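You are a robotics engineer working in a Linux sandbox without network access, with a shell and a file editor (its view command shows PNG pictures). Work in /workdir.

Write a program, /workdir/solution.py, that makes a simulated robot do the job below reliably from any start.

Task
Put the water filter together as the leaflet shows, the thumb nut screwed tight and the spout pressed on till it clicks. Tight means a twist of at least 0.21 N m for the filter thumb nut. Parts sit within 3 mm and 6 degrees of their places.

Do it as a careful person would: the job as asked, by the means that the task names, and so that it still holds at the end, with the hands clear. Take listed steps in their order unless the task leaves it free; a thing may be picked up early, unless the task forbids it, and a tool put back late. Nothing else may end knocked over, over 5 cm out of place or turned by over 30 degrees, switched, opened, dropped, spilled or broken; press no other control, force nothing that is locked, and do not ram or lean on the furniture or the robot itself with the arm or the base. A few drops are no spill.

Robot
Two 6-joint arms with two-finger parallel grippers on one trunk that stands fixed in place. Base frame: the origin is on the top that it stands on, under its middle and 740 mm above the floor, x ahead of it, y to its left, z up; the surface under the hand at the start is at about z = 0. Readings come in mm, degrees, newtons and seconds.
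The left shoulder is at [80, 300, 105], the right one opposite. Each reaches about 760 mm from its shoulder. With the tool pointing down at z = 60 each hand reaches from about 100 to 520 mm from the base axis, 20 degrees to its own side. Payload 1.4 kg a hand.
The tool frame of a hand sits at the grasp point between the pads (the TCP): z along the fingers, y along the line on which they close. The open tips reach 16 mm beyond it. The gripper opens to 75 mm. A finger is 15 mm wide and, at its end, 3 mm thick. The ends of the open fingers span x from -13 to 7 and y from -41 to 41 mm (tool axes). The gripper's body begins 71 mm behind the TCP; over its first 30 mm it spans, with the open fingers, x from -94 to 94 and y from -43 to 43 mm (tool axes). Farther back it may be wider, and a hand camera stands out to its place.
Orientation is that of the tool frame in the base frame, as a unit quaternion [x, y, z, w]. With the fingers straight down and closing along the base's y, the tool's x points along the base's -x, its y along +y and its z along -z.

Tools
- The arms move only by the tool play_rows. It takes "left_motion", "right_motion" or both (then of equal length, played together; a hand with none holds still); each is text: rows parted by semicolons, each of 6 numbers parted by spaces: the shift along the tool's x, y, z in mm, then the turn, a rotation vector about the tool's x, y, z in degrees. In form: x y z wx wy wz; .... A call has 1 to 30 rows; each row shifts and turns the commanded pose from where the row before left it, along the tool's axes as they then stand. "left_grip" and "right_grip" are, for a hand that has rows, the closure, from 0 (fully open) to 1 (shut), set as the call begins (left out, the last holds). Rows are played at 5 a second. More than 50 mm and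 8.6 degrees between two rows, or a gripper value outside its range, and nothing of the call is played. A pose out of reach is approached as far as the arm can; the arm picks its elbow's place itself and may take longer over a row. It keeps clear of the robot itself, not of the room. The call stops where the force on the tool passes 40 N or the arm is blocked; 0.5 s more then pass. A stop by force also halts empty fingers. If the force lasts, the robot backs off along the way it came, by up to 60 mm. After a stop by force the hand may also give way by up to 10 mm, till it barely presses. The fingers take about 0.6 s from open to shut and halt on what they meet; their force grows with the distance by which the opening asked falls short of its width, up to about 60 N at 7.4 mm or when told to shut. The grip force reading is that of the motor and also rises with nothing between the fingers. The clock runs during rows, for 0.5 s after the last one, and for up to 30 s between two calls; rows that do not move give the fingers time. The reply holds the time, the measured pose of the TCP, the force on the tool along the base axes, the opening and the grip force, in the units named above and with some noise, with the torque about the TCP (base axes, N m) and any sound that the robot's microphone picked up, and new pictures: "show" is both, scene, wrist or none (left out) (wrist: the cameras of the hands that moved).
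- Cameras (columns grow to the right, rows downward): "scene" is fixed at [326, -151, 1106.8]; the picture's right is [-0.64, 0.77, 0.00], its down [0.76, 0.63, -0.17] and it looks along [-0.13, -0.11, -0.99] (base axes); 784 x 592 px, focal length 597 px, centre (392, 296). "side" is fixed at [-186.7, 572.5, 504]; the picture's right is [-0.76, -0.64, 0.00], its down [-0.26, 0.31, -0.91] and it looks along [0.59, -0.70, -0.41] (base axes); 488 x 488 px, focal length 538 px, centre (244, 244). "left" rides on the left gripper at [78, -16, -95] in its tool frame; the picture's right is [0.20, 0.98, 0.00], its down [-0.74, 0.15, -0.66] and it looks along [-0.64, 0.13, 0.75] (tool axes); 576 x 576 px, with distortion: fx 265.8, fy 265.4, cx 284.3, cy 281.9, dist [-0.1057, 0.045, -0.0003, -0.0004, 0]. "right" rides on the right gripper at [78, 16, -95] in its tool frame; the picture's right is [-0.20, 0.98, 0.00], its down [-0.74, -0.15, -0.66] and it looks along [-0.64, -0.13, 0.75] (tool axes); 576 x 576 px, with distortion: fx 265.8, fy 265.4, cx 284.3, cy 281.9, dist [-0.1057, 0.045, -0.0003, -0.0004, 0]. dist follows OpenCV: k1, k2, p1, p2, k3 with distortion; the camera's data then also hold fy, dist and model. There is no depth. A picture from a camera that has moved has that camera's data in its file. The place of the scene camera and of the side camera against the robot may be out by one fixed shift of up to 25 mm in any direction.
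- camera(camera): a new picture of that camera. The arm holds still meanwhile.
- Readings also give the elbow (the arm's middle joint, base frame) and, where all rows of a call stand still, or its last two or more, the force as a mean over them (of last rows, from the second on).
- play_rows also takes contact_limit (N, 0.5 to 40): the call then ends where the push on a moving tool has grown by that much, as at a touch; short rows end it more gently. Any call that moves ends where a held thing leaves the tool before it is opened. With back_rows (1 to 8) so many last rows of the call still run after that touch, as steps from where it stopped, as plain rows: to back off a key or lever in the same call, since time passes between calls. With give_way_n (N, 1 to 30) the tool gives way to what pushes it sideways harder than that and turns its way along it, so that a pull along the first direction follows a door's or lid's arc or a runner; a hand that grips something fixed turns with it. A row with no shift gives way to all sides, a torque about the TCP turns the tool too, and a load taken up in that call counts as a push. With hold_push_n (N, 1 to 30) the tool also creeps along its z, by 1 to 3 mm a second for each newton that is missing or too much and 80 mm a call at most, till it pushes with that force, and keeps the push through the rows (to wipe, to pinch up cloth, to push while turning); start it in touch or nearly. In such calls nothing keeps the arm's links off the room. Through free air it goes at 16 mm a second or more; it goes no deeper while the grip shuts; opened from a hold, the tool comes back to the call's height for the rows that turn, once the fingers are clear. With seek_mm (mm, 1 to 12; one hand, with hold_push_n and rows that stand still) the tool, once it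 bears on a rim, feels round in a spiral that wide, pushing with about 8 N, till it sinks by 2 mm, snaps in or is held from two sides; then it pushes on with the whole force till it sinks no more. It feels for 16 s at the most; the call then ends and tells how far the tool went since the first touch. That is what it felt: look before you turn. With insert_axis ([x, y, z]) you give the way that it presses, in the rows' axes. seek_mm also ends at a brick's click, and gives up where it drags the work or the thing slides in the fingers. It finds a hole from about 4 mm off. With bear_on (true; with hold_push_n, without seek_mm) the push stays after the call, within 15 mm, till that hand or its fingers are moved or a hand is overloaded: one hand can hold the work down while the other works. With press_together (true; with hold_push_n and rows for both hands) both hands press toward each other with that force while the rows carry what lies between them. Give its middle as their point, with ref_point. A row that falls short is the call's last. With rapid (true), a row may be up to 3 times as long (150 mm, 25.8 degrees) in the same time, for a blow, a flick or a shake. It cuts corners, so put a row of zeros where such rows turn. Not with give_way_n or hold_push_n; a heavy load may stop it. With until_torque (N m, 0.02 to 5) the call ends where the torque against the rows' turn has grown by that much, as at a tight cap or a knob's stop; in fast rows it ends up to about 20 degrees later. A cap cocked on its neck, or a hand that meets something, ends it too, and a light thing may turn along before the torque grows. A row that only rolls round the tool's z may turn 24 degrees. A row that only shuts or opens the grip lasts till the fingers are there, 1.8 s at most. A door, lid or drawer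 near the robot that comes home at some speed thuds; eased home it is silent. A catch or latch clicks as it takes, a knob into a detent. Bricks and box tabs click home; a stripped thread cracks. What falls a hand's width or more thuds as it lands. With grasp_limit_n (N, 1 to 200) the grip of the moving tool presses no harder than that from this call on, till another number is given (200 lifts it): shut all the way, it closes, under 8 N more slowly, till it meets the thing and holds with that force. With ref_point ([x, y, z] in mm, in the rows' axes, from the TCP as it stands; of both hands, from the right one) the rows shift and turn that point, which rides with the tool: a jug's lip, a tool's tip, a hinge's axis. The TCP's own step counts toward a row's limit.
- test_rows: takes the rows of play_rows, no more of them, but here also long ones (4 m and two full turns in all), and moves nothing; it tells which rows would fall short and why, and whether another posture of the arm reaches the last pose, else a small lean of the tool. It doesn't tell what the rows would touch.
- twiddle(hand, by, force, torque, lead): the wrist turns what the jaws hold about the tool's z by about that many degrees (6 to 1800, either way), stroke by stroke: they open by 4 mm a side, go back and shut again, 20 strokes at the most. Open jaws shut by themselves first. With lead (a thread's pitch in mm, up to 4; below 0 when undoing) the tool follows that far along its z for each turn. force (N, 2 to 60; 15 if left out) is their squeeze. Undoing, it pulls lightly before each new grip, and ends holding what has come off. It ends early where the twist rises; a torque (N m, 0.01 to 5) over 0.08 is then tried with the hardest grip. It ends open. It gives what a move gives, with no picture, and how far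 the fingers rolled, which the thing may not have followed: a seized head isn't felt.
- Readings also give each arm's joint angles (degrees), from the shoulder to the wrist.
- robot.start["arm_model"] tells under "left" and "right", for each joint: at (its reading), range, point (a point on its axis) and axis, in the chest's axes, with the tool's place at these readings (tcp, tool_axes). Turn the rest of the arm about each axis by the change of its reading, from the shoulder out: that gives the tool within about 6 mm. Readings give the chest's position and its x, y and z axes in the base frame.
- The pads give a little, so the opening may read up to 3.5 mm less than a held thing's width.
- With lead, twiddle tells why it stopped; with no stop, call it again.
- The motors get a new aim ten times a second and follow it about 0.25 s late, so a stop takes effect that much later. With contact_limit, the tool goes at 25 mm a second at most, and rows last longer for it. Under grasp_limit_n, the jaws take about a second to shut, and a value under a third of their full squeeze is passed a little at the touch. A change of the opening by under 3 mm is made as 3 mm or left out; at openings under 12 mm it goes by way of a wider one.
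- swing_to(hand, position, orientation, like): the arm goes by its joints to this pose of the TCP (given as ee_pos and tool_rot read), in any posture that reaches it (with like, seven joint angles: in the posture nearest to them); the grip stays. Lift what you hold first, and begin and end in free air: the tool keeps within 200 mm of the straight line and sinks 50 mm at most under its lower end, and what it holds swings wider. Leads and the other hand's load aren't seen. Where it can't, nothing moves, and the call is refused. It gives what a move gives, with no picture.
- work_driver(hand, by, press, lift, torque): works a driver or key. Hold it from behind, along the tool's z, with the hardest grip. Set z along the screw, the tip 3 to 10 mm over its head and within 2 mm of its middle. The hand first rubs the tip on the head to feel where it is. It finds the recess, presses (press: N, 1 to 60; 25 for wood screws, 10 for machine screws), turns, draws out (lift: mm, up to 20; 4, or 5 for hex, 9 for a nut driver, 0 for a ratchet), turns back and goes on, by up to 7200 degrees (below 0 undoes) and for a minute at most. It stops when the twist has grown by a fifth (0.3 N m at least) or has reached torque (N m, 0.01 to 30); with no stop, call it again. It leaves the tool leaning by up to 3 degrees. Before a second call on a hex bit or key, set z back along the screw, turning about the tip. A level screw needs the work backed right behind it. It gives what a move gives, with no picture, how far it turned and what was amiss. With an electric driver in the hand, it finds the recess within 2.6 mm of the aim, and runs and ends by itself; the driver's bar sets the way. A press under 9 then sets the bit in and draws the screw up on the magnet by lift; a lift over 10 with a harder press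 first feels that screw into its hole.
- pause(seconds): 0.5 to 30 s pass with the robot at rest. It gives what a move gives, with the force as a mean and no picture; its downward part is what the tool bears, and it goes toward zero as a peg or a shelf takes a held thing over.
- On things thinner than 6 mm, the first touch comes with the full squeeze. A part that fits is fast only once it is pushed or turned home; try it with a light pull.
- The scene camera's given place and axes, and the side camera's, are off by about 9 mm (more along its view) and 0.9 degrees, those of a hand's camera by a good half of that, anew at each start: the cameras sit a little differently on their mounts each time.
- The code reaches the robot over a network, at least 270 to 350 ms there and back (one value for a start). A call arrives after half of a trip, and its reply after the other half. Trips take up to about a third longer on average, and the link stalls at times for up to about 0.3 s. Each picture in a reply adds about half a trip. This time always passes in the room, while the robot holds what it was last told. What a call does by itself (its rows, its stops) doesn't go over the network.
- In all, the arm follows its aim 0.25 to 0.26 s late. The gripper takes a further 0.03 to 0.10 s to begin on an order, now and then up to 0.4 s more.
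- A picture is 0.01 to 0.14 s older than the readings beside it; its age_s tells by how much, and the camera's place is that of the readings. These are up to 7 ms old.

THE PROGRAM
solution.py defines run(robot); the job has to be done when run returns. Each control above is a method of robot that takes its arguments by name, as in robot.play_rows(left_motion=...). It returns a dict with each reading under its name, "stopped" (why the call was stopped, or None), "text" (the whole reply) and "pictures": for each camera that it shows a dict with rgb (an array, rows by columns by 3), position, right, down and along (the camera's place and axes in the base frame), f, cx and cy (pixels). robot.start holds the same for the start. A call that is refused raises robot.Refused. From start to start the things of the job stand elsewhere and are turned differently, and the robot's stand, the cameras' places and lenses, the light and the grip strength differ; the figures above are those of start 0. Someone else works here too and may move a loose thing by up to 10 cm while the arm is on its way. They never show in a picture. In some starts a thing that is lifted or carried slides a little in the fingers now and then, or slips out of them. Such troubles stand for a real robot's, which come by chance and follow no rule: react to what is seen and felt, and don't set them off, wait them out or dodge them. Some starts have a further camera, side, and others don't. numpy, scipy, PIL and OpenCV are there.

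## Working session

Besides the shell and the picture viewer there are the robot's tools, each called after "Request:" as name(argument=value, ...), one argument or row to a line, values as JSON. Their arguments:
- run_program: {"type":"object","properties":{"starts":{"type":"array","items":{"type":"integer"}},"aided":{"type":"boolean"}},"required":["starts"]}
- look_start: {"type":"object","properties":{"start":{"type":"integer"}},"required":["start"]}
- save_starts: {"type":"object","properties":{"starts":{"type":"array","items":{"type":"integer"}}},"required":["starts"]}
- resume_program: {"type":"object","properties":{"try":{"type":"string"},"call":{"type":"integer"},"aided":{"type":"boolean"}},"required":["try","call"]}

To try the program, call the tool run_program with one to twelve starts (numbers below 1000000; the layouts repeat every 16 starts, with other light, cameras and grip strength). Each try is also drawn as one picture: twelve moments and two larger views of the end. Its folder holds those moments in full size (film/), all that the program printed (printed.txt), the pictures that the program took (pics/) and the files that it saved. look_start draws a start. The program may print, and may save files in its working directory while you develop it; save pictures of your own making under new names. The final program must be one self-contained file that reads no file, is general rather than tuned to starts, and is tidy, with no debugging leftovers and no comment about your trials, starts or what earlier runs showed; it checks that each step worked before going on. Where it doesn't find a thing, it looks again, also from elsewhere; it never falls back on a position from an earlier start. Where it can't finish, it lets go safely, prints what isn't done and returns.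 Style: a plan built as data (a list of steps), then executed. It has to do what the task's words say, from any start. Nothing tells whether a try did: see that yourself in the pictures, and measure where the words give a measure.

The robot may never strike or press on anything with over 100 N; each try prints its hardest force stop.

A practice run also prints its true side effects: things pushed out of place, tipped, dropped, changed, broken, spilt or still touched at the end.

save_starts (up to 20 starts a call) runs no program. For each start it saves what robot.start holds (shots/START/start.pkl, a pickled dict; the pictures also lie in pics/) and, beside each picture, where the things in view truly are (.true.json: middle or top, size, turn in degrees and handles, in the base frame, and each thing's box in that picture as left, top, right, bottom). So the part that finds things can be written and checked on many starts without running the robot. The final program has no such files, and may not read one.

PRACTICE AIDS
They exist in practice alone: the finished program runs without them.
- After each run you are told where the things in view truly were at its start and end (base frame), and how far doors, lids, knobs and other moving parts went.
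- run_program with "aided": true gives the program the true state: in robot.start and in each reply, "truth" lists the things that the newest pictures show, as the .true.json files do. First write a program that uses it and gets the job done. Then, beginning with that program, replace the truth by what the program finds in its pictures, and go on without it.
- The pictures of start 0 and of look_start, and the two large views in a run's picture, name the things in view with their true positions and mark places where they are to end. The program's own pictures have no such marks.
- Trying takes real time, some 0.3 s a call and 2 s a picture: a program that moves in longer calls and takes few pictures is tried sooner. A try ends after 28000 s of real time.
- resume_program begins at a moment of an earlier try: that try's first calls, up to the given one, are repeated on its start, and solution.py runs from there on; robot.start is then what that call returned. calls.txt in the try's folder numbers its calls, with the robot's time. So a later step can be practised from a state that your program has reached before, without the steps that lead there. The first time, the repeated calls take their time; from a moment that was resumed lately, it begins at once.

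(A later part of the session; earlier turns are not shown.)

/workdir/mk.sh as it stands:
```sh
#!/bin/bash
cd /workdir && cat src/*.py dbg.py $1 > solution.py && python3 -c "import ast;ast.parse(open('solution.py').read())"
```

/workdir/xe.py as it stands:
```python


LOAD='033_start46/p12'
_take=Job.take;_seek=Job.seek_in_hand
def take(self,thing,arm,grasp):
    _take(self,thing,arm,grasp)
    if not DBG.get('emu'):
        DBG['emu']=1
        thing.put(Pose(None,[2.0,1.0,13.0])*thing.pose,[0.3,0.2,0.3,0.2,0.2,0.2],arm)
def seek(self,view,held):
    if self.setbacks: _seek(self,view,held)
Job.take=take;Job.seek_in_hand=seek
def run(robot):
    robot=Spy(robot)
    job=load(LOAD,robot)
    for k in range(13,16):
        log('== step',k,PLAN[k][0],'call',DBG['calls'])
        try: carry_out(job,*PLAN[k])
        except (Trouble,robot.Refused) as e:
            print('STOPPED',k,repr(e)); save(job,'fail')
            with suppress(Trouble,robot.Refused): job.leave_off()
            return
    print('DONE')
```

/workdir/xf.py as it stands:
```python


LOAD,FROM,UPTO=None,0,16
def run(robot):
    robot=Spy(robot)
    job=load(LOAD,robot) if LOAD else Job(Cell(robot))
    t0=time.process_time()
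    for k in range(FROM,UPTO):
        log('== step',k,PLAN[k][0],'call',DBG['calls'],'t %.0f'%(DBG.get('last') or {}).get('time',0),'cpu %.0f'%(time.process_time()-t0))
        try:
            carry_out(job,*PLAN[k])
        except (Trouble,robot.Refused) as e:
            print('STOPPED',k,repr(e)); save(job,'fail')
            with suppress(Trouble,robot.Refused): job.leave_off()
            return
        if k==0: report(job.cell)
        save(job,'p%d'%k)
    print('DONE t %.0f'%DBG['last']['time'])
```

Request:
run_program(
  starts=[150,165,166,167,168,169,170,171,173,174,175,176],
)

```text
start 150: the program ran to its end; ended at 1015 s after 382 calls; force stops 0; side effects: none; picture: runs/056_start150/film.png
truly, at the start (base frame, mm): filter base middle [347.0, -240.0, 82.0], turned -119.0 degrees; seal ring middle [197.0, 116.0, 15.0], turned -74.0 degrees; strainer disc middle [260.0, -472.0, 17.0], turned -90.0 degrees; carbon cartridge middle [380.0, -540.0, 21.0], turned -90.0 degrees; strainer disc middle [260.0, -540.0, 17.0], turned -90.0 degrees; resin cartridge middle [380.0, -608.0, 21.0], turned -90.0 degrees; strainer disc middle [260.0, -608.0, 17.0], turned -90.0 degrees; mineral cartridge middle [380.0, -472.0, 21.0], turned -90.0 degrees; filter sleeve middle [351.0, 161.0, 64.0], turned -74.0 degrees; filter lid middle [285.0, 84.0, 14.0], turned -74.0 degrees; filter thumb nut middle [228.0, 10.0, 16.0], turned -74.0 degrees; filter spout middle [362.0, 44.0, 66.0], turned -164.0 degrees; cartridge tray middle [330.0, -540.0, 9.0], turned -90.0 degrees; housing tray middle [285.0, 84.0, 10.0], turned -74.0 degrees; small washing tub middle [315.0, -780.0, 45.0], turned -90.0 degrees; small yellow t-shirt middle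 [326.0, -788.0, 36.0], its own corners (two of the hem, then the upper outer ends) [[301.0, -836.0, 5.0], [309.0, -768.0, 5.0], [294.0, -704.0, 5.0], [367.0, -833.0, 5.0]], the middle of its top edge [344.0, -728.0, 40.0], 19% lying open
truly, at the end (base frame, mm): filter base middle [347.0, -240.0, 82.0], turned -119.0 degrees; seal ring middle [358.0, -222.0, 24.0], turned -136.0 degrees; strainer disc middle [357.0, -223.0, 26.0], turned -33.0 degrees; carbon cartridge middle [357.0, -223.0, 44.0], turned -31.0 degrees; strainer disc middle [357.0, -223.0, 62.0], turned -26.0 degrees; resin cartridge middle [357.0, -222.0, 81.0], turned -31.0 degrees; strainer disc middle [357.0, -222.0, 99.0], turned -7.0 degrees; mineral cartridge middle [357.0, -223.0, 118.0], turned -47.0 degrees; filter sleeve middle [358.0, -222.0, 84.0], turned -123.0 degrees; filter lid middle [357.0, -222.0, 144.0], turned -111.0 degrees; filter thumb nut middle [357.0, -222.0, 162.0], turned -168.0 degrees; filter spout middle [313.0, -300.0, 86.0], turned -119.0 degrees; cartridge tray middle [330.0, -540.0, 9.0], turned -90.0 degrees; orange flannel middle [30.0, 652.0, 234.0], its own corners [[26.0, 789.0, 144.0], [20.0, 525.0, 144.0], [31.0, 525.0, 149.0], [39.0, 782.0, 149.0]], 8% lying open; housing tray middle [285.0, 84.0, 10.0], turned -74.0 degrees; small washing tub middle [315.0, -780.0, 45.0], turned -90.0 degrees
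fit the carbon cartridge: the carbon cartridge does not show where it was
The thumb nut is tight: 0.32 N m.
DONE t 1015

start 165: the program ran to its end; ended at 1055 s after 389 calls; force stops 0; side effects: none; picture: runs/056_start165/film.png
truly, at the start (base frame, mm): filter base middle [300.0, -262.0, 82.0], turned -20.0 degrees; seal ring middle [192.0, 183.0, 15.0], turned -82.0 degrees; strainer disc middle [210.0, -422.0, 17.0], turned -90.0 degrees; carbon cartridge middle [330.0, -490.0, 21.0], turned -90.0 degrees; strainer disc middle [210.0, -490.0, 17.0], turned -90.0 degrees; resin cartridge middle [330.0, -558.0, 21.0], turned -90.0 degrees; strainer disc middle [210.0, -558.0, 17.0], turned -90.0 degrees; mineral cartridge middle [330.0, -422.0, 21.0], turned -90.0 degrees; filter sleeve middle [351.0, 204.0, 64.0], turned -82.0 degrees; filter lid middle [274.0, 139.0, 14.0], turned -82.0 degrees; filter thumb nut middle [207.0, 74.0, 16.0], turned -82.0 degrees; filter spout middle [344.0, 88.0, 66.0], turned -172.0 degrees; small washing tub middle [265.0, -730.0, 45.0], turned -90.0 degrees; small yellow t-shirt middle [276.0, -738.0, 36.0], its own corners (two of the hem, then the upper outer ends) [[251.0, -786.0, 5.0], [259.0, -718.0, 5.0], [244.0, -654.0, 5.0], [317.0, -783.0, 5.0]], the middle of its top edge [294.0, -678.0, 40.0], 19% lying open; cartridge tray middle [280.0, -490.0, 9.0], turned -90.0 degrees; housing tray middle [274.0, 139.0, 10.0], turned -82.0 degrees
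truly, at the end (base frame, mm): filter base middle [300.0, -262.0, 82.0], turned -20.0 degrees; seal ring middle [281.0, -255.0, 24.0], turned -124.0 degrees; strainer disc middle [280.0, -256.0, 26.0], turned -16.0 degrees; carbon cartridge middle [281.0, -256.0, 44.0], turned -39.0 degrees; strainer disc middle [280.0, -255.0, 62.0], turned -26.0 degrees; resin cartridge middle [281.0, -255.0, 81.0], turned -33.0 degrees; strainer disc middle [280.0, -256.0, 99.0], turned -16.0 degrees; mineral cartridge middle [280.0, -255.0, 118.0], turned -52.0 degrees; filter sleeve middle [282.0, -255.0, 84.0], turned -134.0 degrees; filter lid middle [281.0, -255.0, 144.0], turned -149.0 degrees; filter thumb nut middle [281.0, -255.0, 162.0], turned 161.0 degrees; filter spout middle [365.0, -286.0, 86.0], turned -20.0 degrees; cartridge tray middle [280.0, -490.0, 9.0], turned -90.0 degrees; housing tray middle [274.0, 139.0, 10.0], turned -82.0 degrees; small washing tub middle [265.0, -730.0, 45.0], turned -90.0 degrees; small yellow t-shirt middle [276.0, -738.0, 36.0], its own corners (two of the hem, then the upper outer ends) [[251.0, -786.0, 5.0], [259.0, -718.0, 5.0], [244.0, -654.0, 5.0], [317.0, -783.0, 5.0]], the middle of its top edge [294.0, -678.0, 40.0], 19% lying open
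The thumb nut is tight: 0.32 N m.
DONE t 1055

start 166: the program ran to its end; ended at 1028 s after 382 calls; force stops 0; side effects: none; picture: runs/056_start166/film.png
truly, at the start (base frame, mm): filter base middle [347.0, -240.0, 82.0], turned -119.0 degrees; seal ring middle [197.0, 116.0, 15.0], turned -74.0 degrees; strainer disc middle [260.0, -472.0, 17.0], turned -90.0 degrees; carbon cartridge middle [380.0, -540.0, 21.0], turned -90.0 degrees; strainer disc middle [260.0, -540.0, 17.0], turned -90.0 degrees; resin cartridge middle [380.0, -608.0, 21.0], turned -90.0 degrees; strainer disc middle [260.0, -608.0, 17.0], turned -90.0 degrees; mineral cartridge middle [380.0, -472.0, 21.0], turned -90.0 degrees; filter sleeve middle [351.0, 161.0, 64.0], turned -74.0 degrees; filter lid middle [285.0, 84.0, 14.0], turned -74.0 degrees; filter thumb nut middle [228.0, 10.0, 16.0], turned -74.0 degrees; filter spout middle [362.0, 44.0, 66.0], turned -164.0 degrees; cartridge tray middle [330.0, -540.0, 9.0], turned -90.0 degrees; housing tray middle [285.0, 84.0, 10.0], turned -74.0 degrees; small washing tub middle [315.0, -780.0, 45.0], turned -90.0 degrees; small yellow t-shirt middle [326.0, -788.0, 36.0], its own corners (two of the hem, then the upper outer ends) [[301.0, -836.0, 5.0], [309.0, -768.0, 5.0], [294.0, -704.0, 5.0], [367.0, -833.0, 5.0]], the middle of its top edge [344.0, -728.0, 40.0], 19% lying open
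truly, at the end (base frame, mm): filter base middle [347.0, -240.0, 82.0], turned -119.0 degrees; seal ring middle [356.0, -223.0, 24.0], turned -104.0 degrees; strainer disc middle [357.0, -222.0, 26.0], turned -32.0 degrees; carbon cartridge middle [357.0, -222.0, 44.0], turned -35.0 degrees; strainer disc middle [357.0, -222.0, 62.0], turned -23.0 degrees; resin cartridge middle [356.0, -222.0, 81.0], turned -31.0 degrees; strainer disc middle [356.0, -222.0, 99.0], turned -18.0 degrees; mineral cartridge middle [357.0, -222.0, 118.0], turned -50.0 degrees; filter sleeve middle [358.0, -222.0, 84.0], turned -121.0 degrees; filter lid middle [357.0, -222.0, 144.0], turned -123.0 degrees; filter thumb nut middle [356.0, -222.0, 162.0], turned -178.0 degrees; filter spout middle [313.0, -300.0, 86.0], turned -120.0 degrees; cartridge tray middle [330.0, -540.0, 9.0], turned -90.0 degrees; orange flannel middle [30.0, 652.0, 234.0], its own corners [[26.0, 789.0, 144.0], [20.0, 525.0, 144.0], [31.0, 525.0, 149.0], [39.0, 782.0, 149.0]], 8% lying open; housing tray middle [285.0, 84.0, 10.0], turned -74.0 degrees; small washing tub middle [315.0, -780.0, 45.0], turned -90.0 degrees
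The thumb nut is tight: 0.33 N m.
DONE t 1027

start 167: the program ran to its end; ended at 1093 s after 408 calls; force stops 0; side effects: none; picture: runs/056_start167/film.png
truly, at the start (base frame, mm): filter base middle [266.0, 103.0, 82.0], turned 78.0 degrees; seal ring middle [243.0, 445.0, 15.0], turned -96.0 degrees; strainer disc middle [260.0, -172.0, 17.0], turned -90.0 degrees; carbon cartridge middle [380.0, -240.0, 21.0], turned -90.0 degrees; strainer disc middle [260.0, -240.0, 17.0], turned -90.0 degrees; resin cartridge middle [380.0, -308.0, 21.0], turned -90.0 degrees; strainer disc middle [260.0, -308.0, 17.0], turned -90.0 degrees; mineral cartridge middle [380.0, -172.0, 21.0], turned -90.0 degrees; filter sleeve middle [402.0, 427.0, 64.0], turned -96.0 degrees; filter lid middle [311.0, 382.0, 14.0], turned -96.0 degrees; filter thumb nut middle [230.0, 335.0, 16.0], turned -96.0 degrees; filter spout middle [366.0, 315.0, 66.0], turned 174.0 degrees; cartridge tray middle [330.0, -240.0, 9.0], turned -90.0 degrees; housing tray middle [311.0, 382.0, 10.0], turned -96.0 degrees; small yellow t-shirt middle [326.0, -488.0, 36.0], its own corners (two of the hem, then the upper outer ends) [[301.0, -536.0, 5.0], [309.0, -468.0, 5.0], [294.0, -404.0, 5.0], [367.0, -533.0, 5.0]], the middle of its top edge [344.0, -428.0, 40.0], 19% lying open; small washing tub middle [315.0, -480.0, 45.0], turned -90.0 degrees
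truly, at the end (base frame, mm): filter base middle [266.0, 103.0, 82.0], turned 78.0 degrees; seal ring middle [261.0, 83.0, 24.0], turned -166.0 degrees; strainer disc middle [262.0, 83.0, 26.0], turned -67.0 degrees; carbon cartridge middle [262.0, 84.0, 44.0], turned -72.0 degrees; strainer disc middle [262.0, 84.0, 62.0], turned -26.0 degrees; resin cartridge middle [262.0, 84.0, 81.0], turned -29.0 degrees; strainer disc middle [262.0, 83.0, 99.0], turned 18.0 degrees; mineral cartridge middle [262.0, 83.0, 118.0], turned -48.0 degrees; filter sleeve middle [261.0, 83.0, 84.0], turned -168.0 degrees; filter lid middle [262.0, 83.0, 144.0], turned -165.0 degrees; filter thumb nut middle [261.0, 84.0, 162.0], turned 118.0 degrees; filter spout middle [281.0, 171.0, 86.0], turned 75.0 degrees; housing tray middle [312.0, 381.0, 10.0], turned -97.0 degrees; small yellow t-shirt middle [326.0, -488.0, 36.0], its own corners (two of the hem, then the upper outer ends) [[301.0, -536.0, 5.0], [309.0, -468.0, 5.0], [294.0, -404.0, 5.0], [367.0, -533.0, 5.0]], the middle of its top edge [344.0, -428.0, 40.0], 19% lying open; small washing tub middle [315.0, -480.0, 45.0], turned -90.0 degrees; cartridge tray middle [330.0, -239.0, 9.0], turned -90.0 degrees
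fit the carbon cartridge: the carbon cartridge does not show where it was
The thumb nut is tight: 0.30 N m.
DONE t 1093

start 168: the program ran to its end; ended at 1023 s after 376 calls; force stops 0; side effects: none; picture: runs/056_start168/film.png
truly, at the start (base frame, mm): filter base middle [356.0, -237.0, 82.0], turned -90.0 degrees; seal ring middle [247.0, 138.0, 15.0], turned -95.0 degrees; strainer disc middle [260.0, -472.0, 17.0], turned -90.0 degrees; carbon cartridge middle [380.0, -540.0, 21.0], turned -90.0 degrees; strainer disc middle [260.0, -540.0, 17.0], turned -90.0 degrees; resin cartridge middle [380.0, -608.0, 21.0], turned -90.0 degrees; strainer disc middle [260.0, -608.0, 17.0], turned -90.0 degrees; mineral cartridge middle [380.0, -472.0, 21.0], turned -90.0 degrees; filter sleeve middle [406.0, 125.0, 64.0], turned -95.0 degrees; filter lid middle [317.0, 77.0, 14.0], turned -95.0 degrees; filter thumb nut middle [238.0, 28.0, 16.0], turned -95.0 degrees; filter spout middle [374.0, 12.0, 66.0], turned 175.0 degrees; cartridge tray middle [330.0, -540.0, 9.0], turned -90.0 degrees; small washing tub middle [315.0, -780.0, 45.0], turned -90.0 degrees; small yellow t-shirt middle [326.0, -788.0, 36.0], its own corners (two of the hem, then the upper outer ends) [[301.0, -836.0, 5.0], [309.0, -768.0, 5.0], [294.0, -704.0, 5.0], [367.0, -833.0, 5.0]], the middle of its top edge [344.0, -728.0, 40.0], 19% lying open; housing tray middle [317.0, 77.0, 10.0], turned -95.0 degrees
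truly, at the end (base frame, mm): filter base middle [356.0, -237.0, 82.0], turned -90.0 degrees; seal ring middle [355.0, -217.0, 24.0], turned -138.0 degrees; strainer disc middle [356.0, -217.0, 26.0], turned -18.0 degrees; carbon cartridge middle [355.0, -217.0, 44.0], turned -39.0 degrees; strainer disc middle [356.0, -217.0, 62.0], turned -23.0 degrees; resin cartridge middle [356.0, -217.0, 81.0], turned -29.0 degrees; strainer disc middle [356.0, -217.0, 99.0], turned -14.0 degrees; mineral cartridge middle [356.0, -217.0, 118.0], turned -44.0 degrees; filter sleeve middle [356.0, -217.0, 84.0], turned -135.0 degrees; filter lid middle [356.0, -217.0, 144.0], turned -136.0 degrees; filter thumb nut middle [356.0, -217.0, 162.0], turned 163.0 degrees; filter spout middle [355.0, -306.0, 86.0], turned -91.0 degrees; cartridge tray middle [332.0, -538.0, 9.0], turned -90.0 degrees; housing tray middle [317.0, 77.0, 10.0], turned -95.0 degrees; small washing tub middle [315.0, -780.0, 45.0], turned -90.0 degrees; small yellow t-shirt middle [326.0, -788.0, 36.0], its own corners (two of the hem, then the upper outer ends) [[301.0, -836.0, 5.0], [309.0, -768.0, 5.0], [294.0, -704.0, 5.0], [367.0, -833.0, 5.0]], the middle of its top edge [344.0, -728.0, 40.0], 19% lying open
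The thumb nut is tight: 0.30 N m.
DONE t 1023

start 169: the program ran to its end; ended at 1067 s after 411 calls; force stops 0; side effects: none; picture: runs/056_start169/film.png
truly, at the start (base frame, mm): filter base middle [305.0, -233.0, 82.0], turned 83.0 degrees; seal ring middle [158.0, 142.0, 15.0], turned -82.0 degrees; strainer disc middle [210.0, -422.0, 17.0], turned -90.0 degrees; carbon cartridge middle [330.0, -490.0, 21.0], turned -90.0 degrees; strainer disc middle [210.0, -490.0, 17.0], turned -90.0 degrees; resin cartridge middle [330.0, -558.0, 21.0], turned -90.0 degrees; strainer disc middle [210.0, -558.0, 17.0], turned -90.0 degrees; mineral cartridge middle [330.0, -422.0, 21.0], turned -90.0 degrees; filter sleeve middle [316.0, 166.0, 64.0], turned -82.0 degrees; filter lid middle [240.0, 99.0, 14.0], turned -82.0 degrees; filter thumb nut middle [174.0, 34.0, 16.0], turned -82.0 degrees; filter spout middle [311.0, 49.0, 66.0], turned -172.0 degrees; cartridge tray middle [280.0, -490.0, 9.0], turned -90.0 degrees; small washing tub middle [265.0, -730.0, 45.0], turned -90.0 degrees; small yellow t-shirt middle [276.0, -738.0, 36.0], its own corners (two of the hem, then the upper outer ends) [[251.0, -786.0, 5.0], [259.0, -718.0, 5.0], [244.0, -654.0, 5.0], [317.0, -783.0, 5.0]], the middle of its top edge [294.0, -678.0, 40.0], 19% lying open; housing tray middle [240.0, 99.0, 10.0], turned -82.0 degrees
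truly, at the end (base frame, mm): filter base middle [305.0, -233.0, 82.0], turned 82.0 degrees; seal ring middle [302.0, -252.0, 24.0], turned -155.0 degrees; strainer disc middle [303.0, -253.0, 26.0], turned -9.0 degrees; carbon cartridge middle [302.0, -253.0, 44.0], turned -44.0 degrees; strainer disc middle [302.0, -253.0, 62.0], turned -22.0 degrees; resin cartridge middle [303.0, -253.0, 81.0], turned -32.0 degrees; strainer disc middle [302.0, -253.0, 99.0], turned -16.0 degrees; mineral cartridge middle [302.0, -253.0, 118.0], turned -51.0 degrees; filter sleeve middle [303.0, -253.0, 84.0], turned -136.0 degrees; filter lid middle [302.0, -252.0, 144.0], turned -141.0 degrees; filter thumb nut middle [302.0, -253.0, 162.0], turned 156.0 degrees; filter spout middle [314.0, -164.0, 86.0], turned 82.0 degrees; cartridge tray middle [282.0, -489.0, 9.0], turned -90.0 degrees; small washing tub middle [265.0, -730.0, 45.0], turned -90.0 degrees; small yellow t-shirt middle [276.0, -738.0, 36.0], its own corners (two of the hem, then the upper outer ends) [[251.0, -786.0, 5.0], [259.0, -718.0, 5.0], [244.0, -654.0, 5.0], [317.0, -783.0, 5.0]], the middle of its top edge [294.0, -678.0, 40.0], 19% lying open; housing tray middle [240.0, 99.0, 10.0], turned -82.0 degrees
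The thumb nut is tight: 0.38 N m.
DONE t 1067

start 170: the program ran to its end; ended at 1086 s after 392 calls; force stops 0; side effects: none; picture: runs/056_start170/film.png
truly, at the start (base frame, mm): filter base middle [277.0, -211.0, 82.0], turned -43.0 degrees; seal ring middle [195.0, 160.0, 15.0], turned -93.0 degrees; strainer disc middle [210.0, -422.0, 17.0], turned -90.0 degrees; carbon cartridge middle [330.0, -490.0, 21.0], turned -90.0 degrees; strainer disc middle [210.0, -490.0, 17.0], turned -90.0 degrees; resin cartridge middle [330.0, -558.0, 21.0], turned -90.0 degrees; strainer disc middle [210.0, -558.0, 17.0], turned -90.0 degrees; mineral cartridge middle [330.0, -422.0, 21.0], turned -90.0 degrees; filter sleeve middle [355.0, 152.0, 64.0], turned -93.0 degrees; filter lid middle [267.0, 101.0, 14.0], turned -93.0 degrees; filter thumb nut middle [190.0, 50.0, 16.0], turned -93.0 degrees; filter spout middle [327.0, 38.0, 66.0], turned 177.0 degrees; cartridge tray middle [280.0, -490.0, 9.0], turned -90.0 degrees; housing tray middle [267.0, 101.0, 10.0], turned -93.0 degrees; small washing tub middle [265.0, -730.0, 45.0], turned -90.0 degrees; small yellow t-shirt middle [276.0, -738.0, 36.0], its own corners (two of the hem, then the upper outer ends) [[251.0, -786.0, 5.0], [259.0, -718.0, 5.0], [244.0, -654.0, 5.0], [317.0, -783.0, 5.0]], the middle of its top edge [294.0, -678.0, 40.0], 19% lying open
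truly, at the end (base frame, mm): filter base middle [277.0, -211.0, 82.0], turned -43.0 degrees; seal ring middle [263.0, -196.0, 24.0], turned -156.0 degrees; strainer disc middle [262.0, -196.0, 26.0], turned -3.0 degrees; carbon cartridge middle [262.0, -196.0, 44.0], turned -30.0 degrees; strainer disc middle [263.0, -197.0, 62.0], turned -14.0 degrees; resin cartridge middle [262.0, -197.0, 81.0], turned -17.0 degrees; strainer disc middle [262.0, -197.0, 99.0], turned -5.0 degrees; mineral cartridge middle [262.0, -197.0, 118.0], turned -43.0 degrees; filter sleeve middle [263.0, -197.0, 84.0], turned -129.0 degrees; filter lid middle [263.0, -197.0, 144.0], turned -131.0 degrees; filter thumb nut middle [262.0, -197.0, 162.0], turned 152.0 degrees; filter spout middle [328.0, -258.0, 86.0], turned -43.0 degrees; cartridge tray middle [280.0, -490.0, 9.0], turned -90.0 degrees; small washing tub middle [265.0, -730.0, 45.0], turned -90.0 degrees; small yellow t-shirt middle [276.0, -738.0, 36.0], its own corners (two of the hem, then the upper outer ends) [[251.0, -786.0, 5.0], [259.0, -718.0, 5.0], [244.0, -654.0, 5.0], [317.0, -783.0, 5.0]], the middle of its top edge [294.0, -678.0, 40.0], 19% lying open; housing tray middle [267.0, 101.0, 10.0], turned -93.0 degrees
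The thumb nut is tight: 0.34 N m.
DONE t 1086

start 171: the program ran to its end; ended at 1097 s after 419 calls; force stops 0; side effects: none; picture: runs/056_start171/film.png
truly, at the start (base frame, mm): filter base middle [382.0, -215.0, 82.0], turned 82.0 degrees; seal ring middle [217.0, 241.0, 15.0], turned -101.0 degrees; strainer disc middle [260.0, -372.0, 17.0], turned -90.0 degrees; carbon cartridge middle [380.0, -440.0, 21.0], turned -90.0 degrees; strainer disc middle [260.0, -440.0, 17.0], turned -90.0 degrees; resin cartridge middle [380.0, -508.0, 21.0], turned -90.0 degrees; strainer disc middle [260.0, -508.0, 17.0], turned -90.0 degrees; mineral cartridge middle [380.0, -372.0, 21.0], turned -90.0 degrees; filter sleeve middle [374.0, 211.0, 64.0], turned -101.0 degrees; filter lid middle [280.0, 173.0, 14.0], turned -101.0 degrees; filter thumb nut middle [196.0, 133.0, 16.0], turned -101.0 degrees; filter spout middle [330.0, 102.0, 66.0], turned 169.0 degrees; small washing tub middle [315.0, -680.0, 45.0], turned -90.0 degrees; small yellow t-shirt middle [326.0, -688.0, 36.0], its own corners (two of the hem, then the upper outer ends) [[301.0, -736.0, 5.0], [309.0, -668.0, 5.0], [294.0, -604.0, 5.0], [367.0, -733.0, 5.0]], the middle of its top edge [344.0, -628.0, 40.0], 19% lying open; housing tray middle [280.0, 173.0, 10.0], turned -101.0 degrees; cartridge tray middle [330.0, -440.0, 9.0], turned -90.0 degrees
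truly, at the end (base frame, mm): filter base middle [382.0, -216.0, 82.0], turned 81.0 degrees; seal ring middle [380.0, -235.0, 24.0], turned -177.0 degrees; strainer disc middle [379.0, -236.0, 26.0], turned -53.0 degrees; carbon cartridge middle [379.0, -236.0, 44.0], turned -56.0 degrees; strainer disc middle [379.0, -235.0, 62.0], turned -44.0 degrees; resin cartridge middle [379.0, -235.0, 81.0], turned -46.0 degrees; strainer disc middle [379.0, -235.0, 99.0], turned -34.0 degrees; mineral cartridge middle [379.0, -235.0, 118.0], turned -65.0 degrees; filter sleeve middle [380.0, -235.0, 84.0], turned -139.0 degrees; filter lid middle [379.0, -236.0, 144.0], turned -163.0 degrees; filter thumb nut middle [379.0, -236.0, 162.0], turned 129.0 degrees; filter spout middle [393.0, -147.0, 86.0], turned 81.0 degrees; cartridge tray middle [331.0, -439.0, 9.0], turned -90.0 degrees; housing tray middle [280.0, 173.0, 10.0], turned -101.0 degrees; small washing tub middle [315.0, -680.0, 45.0], turned -90.0 degrees; small yellow t-shirt middle [326.0, -688.0, 36.0], its own corners (two of the hem, then the upper outer ends) [[301.0, -736.0, 5.0], [309.0, -668.0, 5.0], [294.0, -604.0, 5.0], [367.0, -733.0, 5.0]], the middle of its top edge [344.0, -628.0, 40.0], 19% lying open
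fit the mineral cartridge: the mineral cartridge does not show where it was
The thumb nut is tight: 0.35 N m.
DONE t 1097

start 173: the program ran to its end; ended at 957 s after 364 calls; force stops 0; side effects: none; picture: runs/056_start173/film.png
truly, at the start (base frame, mm): filter base middle [321.0, -220.0, 82.0], turned -171.0 degrees; seal ring middle [217.0, 210.0, 15.0], turned -98.0 degrees; strainer disc middle [260.0, -372.0, 17.0], turned -90.0 degrees; carbon cartridge middle [380.0, -440.0, 21.0], turned -90.0 degrees; strainer disc middle [260.0, -440.0, 17.0], turned -90.0 degrees; resin cartridge middle [380.0, -508.0, 21.0], turned -90.0 degrees; strainer disc middle [260.0, -508.0, 17.0], turned -90.0 degrees; mineral cartridge middle [380.0, -372.0, 21.0], turned -90.0 degrees; filter sleeve middle [375.0, 188.0, 64.0], turned -98.0 degrees; filter lid middle [283.0, 145.0, 14.0], turned -98.0 degrees; filter thumb nut middle [201.0, 101.0, 16.0], turned -98.0 degrees; filter spout middle [337.0, 77.0, 66.0], turned 172.0 degrees; cartridge tray middle [330.0, -440.0, 9.0], turned -90.0 degrees; housing tray middle [283.0, 145.0, 10.0], turned -98.0 degrees; filter leaflet middle [588.0, -161.0, 133.0], turned -92.0 degrees; small washing tub middle [315.0, -680.0, 45.0], turned -90.0 degrees
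truly, at the end (base frame, mm): filter base middle [321.0, -219.0, 82.0], turned -171.0 degrees; seal ring middle [341.0, -216.0, 24.0], turned -154.0 degrees; strainer disc middle [341.0, -216.0, 26.0], turned -43.0 degrees; carbon cartridge middle [342.0, -216.0, 44.0], turned -51.0 degrees; strainer disc middle [341.0, -216.0, 62.0], turned -39.0 degrees; resin cartridge middle [341.0, -216.0, 81.0], turned -39.0 degrees; strainer disc middle [341.0, -216.0, 99.0], turned -30.0 degrees; mineral cartridge middle [341.0, -216.0, 118.0], turned -64.0 degrees; filter sleeve middle [342.0, -216.0, 84.0], turned -143.0 degrees; filter lid middle [341.0, -217.0, 144.0], turned -147.0 degrees; filter thumb nut middle [341.0, -216.0, 162.0], turned 165.0 degrees; filter spout middle [253.0, -230.0, 86.0], turned -172.0 degrees; cartridge tray middle [330.0, -439.0, 9.0], turned -90.0 degrees; housing tray middle [284.0, 146.0, 10.0], turned -98.0 degrees; small washing tub middle [315.0, -680.0, 45.0], turned -90.0 degrees; small yellow t-shirt middle [326.0, -688.0, 36.0], its own corners (two of the hem, then the upper outer ends) [[301.0, -736.0, 5.0], [309.0, -668.0, 5.0], [294.0, -604.0, 5.0], [367.0, -733.0, 5.0]], the middle of its top edge [344.0, -628.0, 40.0], 19% lying open
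fit the carbon cartridge: the carbon cartridge does not show where it was
The thumb nut is tight: 0.31 N m.
DONE t 957

start 174: the program ran to its end; ended at 1045 s after 393 calls; force stops 0; side effects: none; picture: runs/056_start174/film.png
truly, at the start (base frame, mm): filter base middle [286.0, -193.0, 82.0], turned -2.0 degrees; seal ring middle [154.0, 161.0, 15.0], turned -95.0 degrees; strainer disc middle [210.0, -422.0, 17.0], turned -90.0 degrees; carbon cartridge middle [330.0, -490.0, 21.0], turned -90.0 degrees; strainer disc middle [210.0, -490.0, 17.0], turned -90.0 degrees; resin cartridge middle [330.0, -558.0, 21.0], turned -90.0 degrees; strainer disc middle [210.0, -558.0, 17.0], turned -90.0 degrees; mineral cartridge middle [330.0, -422.0, 21.0], turned -90.0 degrees; filter sleeve middle [313.0, 148.0, 64.0], turned -95.0 degrees; filter lid middle [224.0, 100.0, 14.0], turned -95.0 degrees; filter thumb nut middle [144.0, 52.0, 16.0], turned -95.0 degrees; filter spout middle [281.0, 35.0, 66.0], turned 175.0 degrees; cartridge tray middle [280.0, -490.0, 9.0], turned -90.0 degrees; small washing tub middle [265.0, -730.0, 45.0], turned -90.0 degrees; small yellow t-shirt middle [276.0, -738.0, 36.0], its own corners (two of the hem, then the upper outer ends) [[251.0, -786.0, 5.0], [259.0, -718.0, 5.0], [244.0, -654.0, 5.0], [317.0, -783.0, 5.0]], the middle of its top edge [294.0, -678.0, 40.0], 19% lying open; housing tray middle [224.0, 100.0, 10.0], turned -95.0 degrees
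truly, at the end (base frame, mm): filter base middle [286.0, -193.0, 82.0], turned -2.0 degrees; seal ring middle [266.0, -193.0, 24.0], turned -154.0 degrees; strainer disc middle [266.0, -193.0, 26.0], turned -5.0 degrees; carbon cartridge middle [266.0, -193.0, 44.0], turned -27.0 degrees; strainer disc middle [266.0, -192.0, 62.0], turned -9.0 degrees; resin cartridge middle [266.0, -192.0, 81.0], turned -18.0 degrees; strainer disc middle [266.0, -193.0, 99.0], turned 0.0 degrees; mineral cartridge middle [266.0, -193.0, 118.0], turned -38.0 degrees; filter sleeve middle [266.0, -193.0, 84.0], turned -130.0 degrees; filter lid middle [265.0, -192.0, 144.0], turned -136.0 degrees; filter thumb nut middle [266.0, -193.0, 162.0], turned 162.0 degrees; filter spout middle [355.0, -195.0, 86.0], turned 0.0 degrees; cartridge tray middle [281.0, -489.0, 9.0], turned -90.0 degrees; small washing tub middle [265.0, -730.0, 45.0], turned -90.0 degrees; small yellow t-shirt middle [276.0, -738.0, 36.0], its own corners (two of the hem, then the upper outer ends) [[251.0, -786.0, 5.0], [259.0, -718.0, 5.0], [244.0, -654.0, 5.0], [317.0, -783.0, 5.0]], the middle of its top edge [294.0, -678.0, 40.0], 19% lying open; housing tray middle [224.0, 100.0, 10.0], turned -95.0 degrees
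The thumb nut is tight: 0.29 N m.
DONE t 1045

start 175: the program ran to its end; ended at 1139 s after 427 calls; force stops 0; side effects: none; picture: runs/056_start175/film.png
truly, at the start (base frame, mm): filter base middle [356.0, 71.0, 82.0], turned 15.0 degrees; seal ring middle [191.0, 411.0, 15.0], turned -90.0 degrees; strainer disc middle [260.0, -172.0, 17.0], turned -90.0 degrees; carbon cartridge middle [380.0, -240.0, 21.0], turned -90.0 degrees; strainer disc middle [260.0, -240.0, 17.0], turned -90.0 degrees; resin cartridge middle [380.0, -308.0, 21.0], turned -90.0 degrees; strainer disc middle [260.0, -308.0, 17.0], turned -90.0 degrees; mineral cartridge middle [380.0, -172.0, 21.0], turned -90.0 degrees; filter sleeve middle [351.0, 411.0, 64.0], turned -90.0 degrees; filter lid middle [267.0, 356.0, 14.0], turned -90.0 degrees; filter thumb nut middle [192.0, 301.0, 16.0], turned -90.0 degrees; filter spout middle [329.0, 296.0, 66.0], turned -180.0 degrees; cartridge tray middle [330.0, -240.0, 9.0], turned -90.0 degrees; housing tray middle [267.0, 356.0, 10.0], turned -90.0 degrees; small yellow t-shirt middle [326.0, -488.0, 36.0], its own corners (two of the hem, then the upper outer ends) [[301.0, -536.0, 5.0], [309.0, -468.0, 5.0], [294.0, -404.0, 5.0], [367.0, -533.0, 5.0]], the middle of its top edge [344.0, -428.0, 40.0], 19% lying open; small washing tub middle [315.0, -480.0, 45.0], turned -90.0 degrees
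truly, at the end (base frame, mm): filter base middle [356.0, 71.0, 82.0], turned 15.0 degrees; seal ring middle [337.0, 65.0, 24.0], turned 98.0 degrees; strainer disc middle [337.0, 66.0, 26.0], turned -61.0 degrees; carbon cartridge middle [337.0, 66.0, 44.0], turned -51.0 degrees; strainer disc middle [337.0, 65.0, 62.0], turned -29.0 degrees; resin cartridge middle [336.0, 65.0, 81.0], turned -35.0 degrees; strainer disc middle [337.0, 65.0, 99.0], turned 7.0 degrees; mineral cartridge middle [336.0, 65.0, 118.0], turned -76.0 degrees; filter sleeve middle [337.0, 65.0, 84.0], turned -154.0 degrees; filter lid middle [337.0, 65.0, 144.0], turned 171.0 degrees; filter thumb nut middle [337.0, 66.0, 162.0], turned 136.0 degrees; filter spout middle [423.0, 90.0, 86.0], turned 18.0 degrees; housing tray middle [267.0, 356.0, 10.0], turned -90.0 degrees; small yellow t-shirt middle [326.0, -488.0, 36.0], its own corners (two of the hem, then the upper outer ends) [[301.0, -536.0, 5.0], [309.0, -468.0, 5.0], [294.0, -404.0, 5.0], [367.0, -533.0, 5.0]], the middle of its top edge [344.0, -428.0, 40.0], 19% lying open; small washing tub middle [315.0, -480.0, 45.0], turned -90.0 degrees; cartridge tray middle [330.0, -239.0, 9.0], turned -90.0 degrees
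The thumb nut is tight: 0.30 N m.
DONE t 1139

start 176: the program ran to its end; ended at 1065 s after 399 calls; force stops 0; side effects: none; picture: runs/056_start176/film.png
truly, at the start (base frame, mm): filter base middle [348.0, -243.0, 82.0], turned -57.0 degrees; seal ring middle [220.0, 124.0, 15.0], turned -89.0 degrees; strainer disc middle [260.0, -472.0, 17.0], turned -90.0 degrees; carbon cartridge middle [380.0, -540.0, 21.0], turned -90.0 degrees; strainer disc middle [260.0, -540.0, 17.0], turned -90.0 degrees; resin cartridge middle [380.0, -608.0, 21.0], turned -90.0 degrees; strainer disc middle [260.0, -608.0, 17.0], turned -90.0 degrees; mineral cartridge middle [380.0, -472.0, 21.0], turned -90.0 degrees; filter sleeve middle [380.0, 127.0, 64.0], turned -89.0 degrees; filter lid middle [296.0, 70.0, 14.0], turned -89.0 degrees; filter thumb nut middle [222.0, 14.0, 16.0], turned -89.0 degrees; filter spout middle [360.0, 12.0, 66.0], turned -179.0 degrees; cartridge tray middle [330.0, -540.0, 9.0], turned -90.0 degrees; small washing tub middle [315.0, -780.0, 45.0], turned -90.0 degrees; small yellow t-shirt middle [326.0, -788.0, 36.0], its own corners (two of the hem, then the upper outer ends) [[301.0, -836.0, 5.0], [309.0, -768.0, 5.0], [294.0, -704.0, 5.0], [367.0, -833.0, 5.0]], the middle of its top edge [344.0, -728.0, 40.0], 19% lying open; housing tray middle [296.0, 70.0, 10.0], turned -89.0 degrees
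truly, at the end (base frame, mm): filter base middle [348.0, -243.0, 82.0], turned -58.0 degrees; seal ring middle [337.0, -226.0, 24.0], turned -140.0 degrees; strainer disc middle [336.0, -226.0, 26.0], turned -31.0 degrees; carbon cartridge middle [337.0, -226.0, 44.0], turned -37.0 degrees; strainer disc middle [337.0, -226.0, 62.0], turned -25.0 degrees; resin cartridge middle [337.0, -226.0, 81.0], turned -31.0 degrees; strainer disc middle [336.0, -226.0, 99.0], turned -8.0 degrees; mineral cartridge middle [336.0, -226.0, 118.0], turned -50.0 degrees; filter sleeve middle [337.0, -227.0, 84.0], turned -131.0 degrees; filter lid middle [337.0, -227.0, 144.0], turned -125.0 degrees; filter thumb nut middle [337.0, -226.0, 162.0], turned 168.0 degrees; filter spout middle [385.0, -301.0, 86.0], turned -56.0 degrees; cartridge tray middle [330.0, -540.0, 9.0], turned -90.0 degrees; housing tray middle [296.0, 71.0, 10.0], turned -89.0 degrees; small washing tub middle [315.0, -780.0, 45.0], turned -90.0 degrees; small yellow t-shirt middle [326.0, -788.0, 36.0], its own corners (two of the hem, then the upper outer ends) [[301.0, -836.0, 5.0], [309.0, -768.0, 5.0], [294.0, -704.0, 5.0], [367.0, -833.0, 5.0]], the middle of its top edge [344.0, -728.0, 40.0], 19% lying open
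The thumb nut is tight: 0.35 N m.
DONE t 1065
```

```bash
cd /workdir && head -3 xe.py; sed '1s/.*/LOAD,FROM,UPTO="055_start150\/p6",7,8/' xf.py > xg.py && ./mk.sh xg.py && grep -n "^def load" -A8 solution.py | head -14; for n in 150 167 171 173; do awk '/== step 1 /,0' runs/056_start$n/log.txt | grep spotted; done
```

```text
LOAD='033_start46/p12'
2170:def load(path,robot):
2171-    _module()
2172-    obj,d=pickle.load(open('/workdir/runs/'+path+'.pkl','rb'));DBG.update(d)
2173-    cell=getattr(obj,'cell',obj)
2174-    for t in cell.things: t.shape=SHAPES[t.kind]
2175-    for t in cell.things+[a.fingers for a in cell.arms]: t.__dict__.setdefault('fallen',False);t.__dict__.setdefault('hints',[]);t.__dict__.setdefault('home',t.pose.origin);t.__dict__.setdefault('pointing',np.zeros(3))
2176-    for o in [cell]+cell.arms: o.robot=robot;o.__dict__.setdefault('glare',0.)
2177-    obj.__dict__.setdefault('shunned',[]);obj.__dict__.setdefault('setbacks',0)
2178-    for t in cell.all('ribs'): t.put(t.pose,np.zeros(6))
   spotted carbon cartridge 0.63 [ 326.7 -515.4    6. ] 0
   spotted carbon cartridge 0.73 [ 308.5 -185.1    6. ] -0
   spotted mineral cartridge 0.79 [ 320.7 -368.4    6. ] 0
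   spotted carbon cartridge 0.77 [ 324.7 -411.5    6. ] 0
```

Request:
resume_program(
  try="055_start150",
  call=148,
)

```text
start 150: the program crashed; ended at 410 s after 0 calls; force stops 0; side effects: none; picture: runs/057_start150/film.png
truly, at the start (base frame, mm): filter base middle [347.0, -240.0, 82.0], turned -119.0 degrees; seal ring middle [197.0, 116.0, 15.0], turned -74.0 degrees; strainer disc middle [260.0, -472.0, 17.0], turned -90.0 degrees; carbon cartridge middle [380.0, -540.0, 21.0], turned -90.0 degrees; strainer disc middle [260.0, -540.0, 17.0], turned -90.0 degrees; resin cartridge middle [380.0, -608.0, 21.0], turned -90.0 degrees; strainer disc middle [260.0, -608.0, 17.0], turned -90.0 degrees; mineral cartridge middle [380.0, -472.0, 21.0], turned -90.0 degrees; filter sleeve middle [351.0, 161.0, 64.0], turned -74.0 degrees; filter lid middle [285.0, 84.0, 14.0], turned -74.0 degrees; filter thumb nut middle [228.0, 10.0, 16.0], turned -74.0 degrees; filter spout middle [362.0, 44.0, 66.0], turned -164.0 degrees; cartridge tray middle [330.0, -540.0, 9.0], turned -90.0 degrees; housing tray middle [285.0, 84.0, 10.0], turned -74.0 degrees; small washing tub middle [315.0, -780.0, 45.0], turned -90.0 degrees; small yellow t-shirt middle [326.0, -788.0, 36.0], its own corners (two of the hem, then the upper outer ends) [[301.0, -836.0, 5.0], [309.0, -768.0, 5.0], [294.0, -704.0, 5.0], [367.0, -833.0, 5.0]], the middle of its top edge [344.0, -728.0, 40.0], 19% lying open
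truly, at the end (base frame, mm): filter base middle [347.0, -240.0, 82.0], turned -119.0 degrees; seal ring middle [356.0, -222.0, 24.0], turned -125.0 degrees; strainer disc middle [357.0, -223.0, 25.0], turned -33.0 degrees; carbon cartridge middle [357.0, -222.0, 44.0], turned -29.0 degrees; strainer disc middle [357.0, -222.0, 62.0], turned -25.0 degrees; resin cartridge middle [357.0, -222.0, 81.0], turned -31.0 degrees; strainer disc middle [356.0, -222.0, 99.0], turned -19.0 degrees; mineral cartridge middle [382.0, -471.0, 21.0], turned -90.0 degrees; filter sleeve middle [351.0, 161.0, 64.0], turned -74.0 degrees; filter lid middle [285.0, 84.0, 14.0], turned -74.0 degrees; filter thumb nut middle [228.0, 10.0, 16.0], turned -74.0 degrees; filter spout middle [362.0, 44.0, 66.0], turned -164.0 degrees; filter leaflet middle [582.0, -231.0, 133.0], turned -90.0 degrees; orange flannel middle [30.0, 652.0, 234.0], its own corners [[26.0, 789.0, 144.0], [20.0, 525.0, 144.0], [31.0, 525.0, 149.0], [39.0, 782.0, 149.0]], 8% lying open; cartridge tray middle [332.0, -539.0, 9.0], turned -90.0 degrees; housing tray middle [285.0, 84.0, 10.0], turned -74.0 degrees
Traceback (most recent call last):
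  File "solution.py", line 2197, in run
    job=load(LOAD,robot) if LOAD else Job(Cell(robot))
                                          ~~~~^^^^^^^
  File "solution.py", line 1062, in __init__
    self.arms = [Arm(robot, self.belief, name) for name in ("left", "right")]
                 ~~~^^^^^^^^^^^^^^^^^^^^^^^^^^
  File "solution.py", line 810, in __init__
    mount = self.read_pose.inverse() * told_pose(robot.start["pictures"][name])
                                                 ~~~~~~~~~~~~~~~~~~~~~~~^^^^^^
KeyError: 'left'
```

```bash
cd /workdir && sed 's/^LOAD,FROM,UPTO=.*/LOAD,FROM,UPTO="055_start150\/p6",7,8/' xf.py > xg.py && ./mk.sh xg.py && grep -n "^LOAD" solution.py
```

```text
2194:LOAD,FROM,UPTO="055_start150/p6",7,8
```

Request:
resume_program(
  try="055_start150",
  call=148,
)

```text
start 150: the program ran to its end; ended at 469 s after 25 calls; force stops 0; side effects: none; picture: runs/058_start150/film.png
truly, at the start (base frame, mm): filter base middle [347.0, -240.0, 82.0], turned -119.0 degrees; seal ring middle [197.0, 116.0, 15.0], turned -74.0 degrees; strainer disc middle [260.0, -472.0, 17.0], turned -90.0 degrees; carbon cartridge middle [380.0, -540.0, 21.0], turned -90.0 degrees; strainer disc middle [260.0, -540.0, 17.0], turned -90.0 degrees; resin cartridge middle [380.0, -608.0, 21.0], turned -90.0 degrees; strainer disc middle [260.0, -608.0, 17.0], turned -90.0 degrees; mineral cartridge middle [380.0, -472.0, 21.0], turned -90.0 degrees; filter sleeve middle [351.0, 161.0, 64.0], turned -74.0 degrees; filter lid middle [285.0, 84.0, 14.0], turned -74.0 degrees; filter thumb nut middle [228.0, 10.0, 16.0], turned -74.0 degrees; filter spout middle [362.0, 44.0, 66.0], turned -164.0 degrees; cartridge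 tray middle [330.0, -540.0, 9.0], turned -90.0 degrees; housing tray middle [285.0, 84.0, 10.0], turned -74.0 degrees; small washing tub middle [315.0, -780.0, 45.0], turned -90.0 degrees; small yellow t-shirt middle [326.0, -788.0, 36.0], its own corners (two of the hem, then the upper outer ends) [[301.0, -836.0, 5.0], [309.0, -768.0, 5.0], [294.0, -704.0, 5.0], [367.0, -833.0, 5.0]], the middle of its top edge [344.0, -728.0, 40.0], 19% lying open
truly, at the end (base frame, mm): filter base middle [347.0, -240.0, 82.0], turned -119.0 degrees; seal ring middle [356.0, -222.0, 24.0], turned -125.0 degrees; strainer disc middle [357.0, -223.0, 25.0], turned -33.0 degrees; carbon cartridge middle [357.0, -222.0, 44.0], turned -29.0 degrees; strainer disc middle [357.0, -222.0, 62.0], turned -25.0 degrees; resin cartridge middle [357.0, -222.0, 81.0], turned -31.0 degrees; strainer disc middle [356.0, -222.0, 99.0], turned -19.0 degrees; mineral cartridge middle [356.0, -222.0, 118.0], turned -45.0 degrees; filter sleeve middle [351.0, 161.0, 64.0], turned -74.0 degrees; filter lid middle [285.0, 84.0, 14.0], turned -74.0 degrees; filter thumb nut middle [228.0, 10.0, 16.0], turned -74.0 degrees; filter spout middle [362.0, 44.0, 66.0], turned -164.0 degrees; filter leaflet middle [582.0, -231.0, 133.0], turned -90.0 degrees; cartridge tray middle [332.0, -539.0, 9.0], turned -90.0 degrees; housing tray middle [285.0, 84.0, 10.0], turned -74.0 degrees
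fit the mineral cartridge: the mineral cartridge does not show where it was
DONE t 469
```

```bash
cd /workdir && cp -r src old/src_ctx13b && ./mk.sh xf.py && grep -n "^LOAD" solution.py
```

```text
2194:LOAD,FROM,UPTO=None,0,16
```

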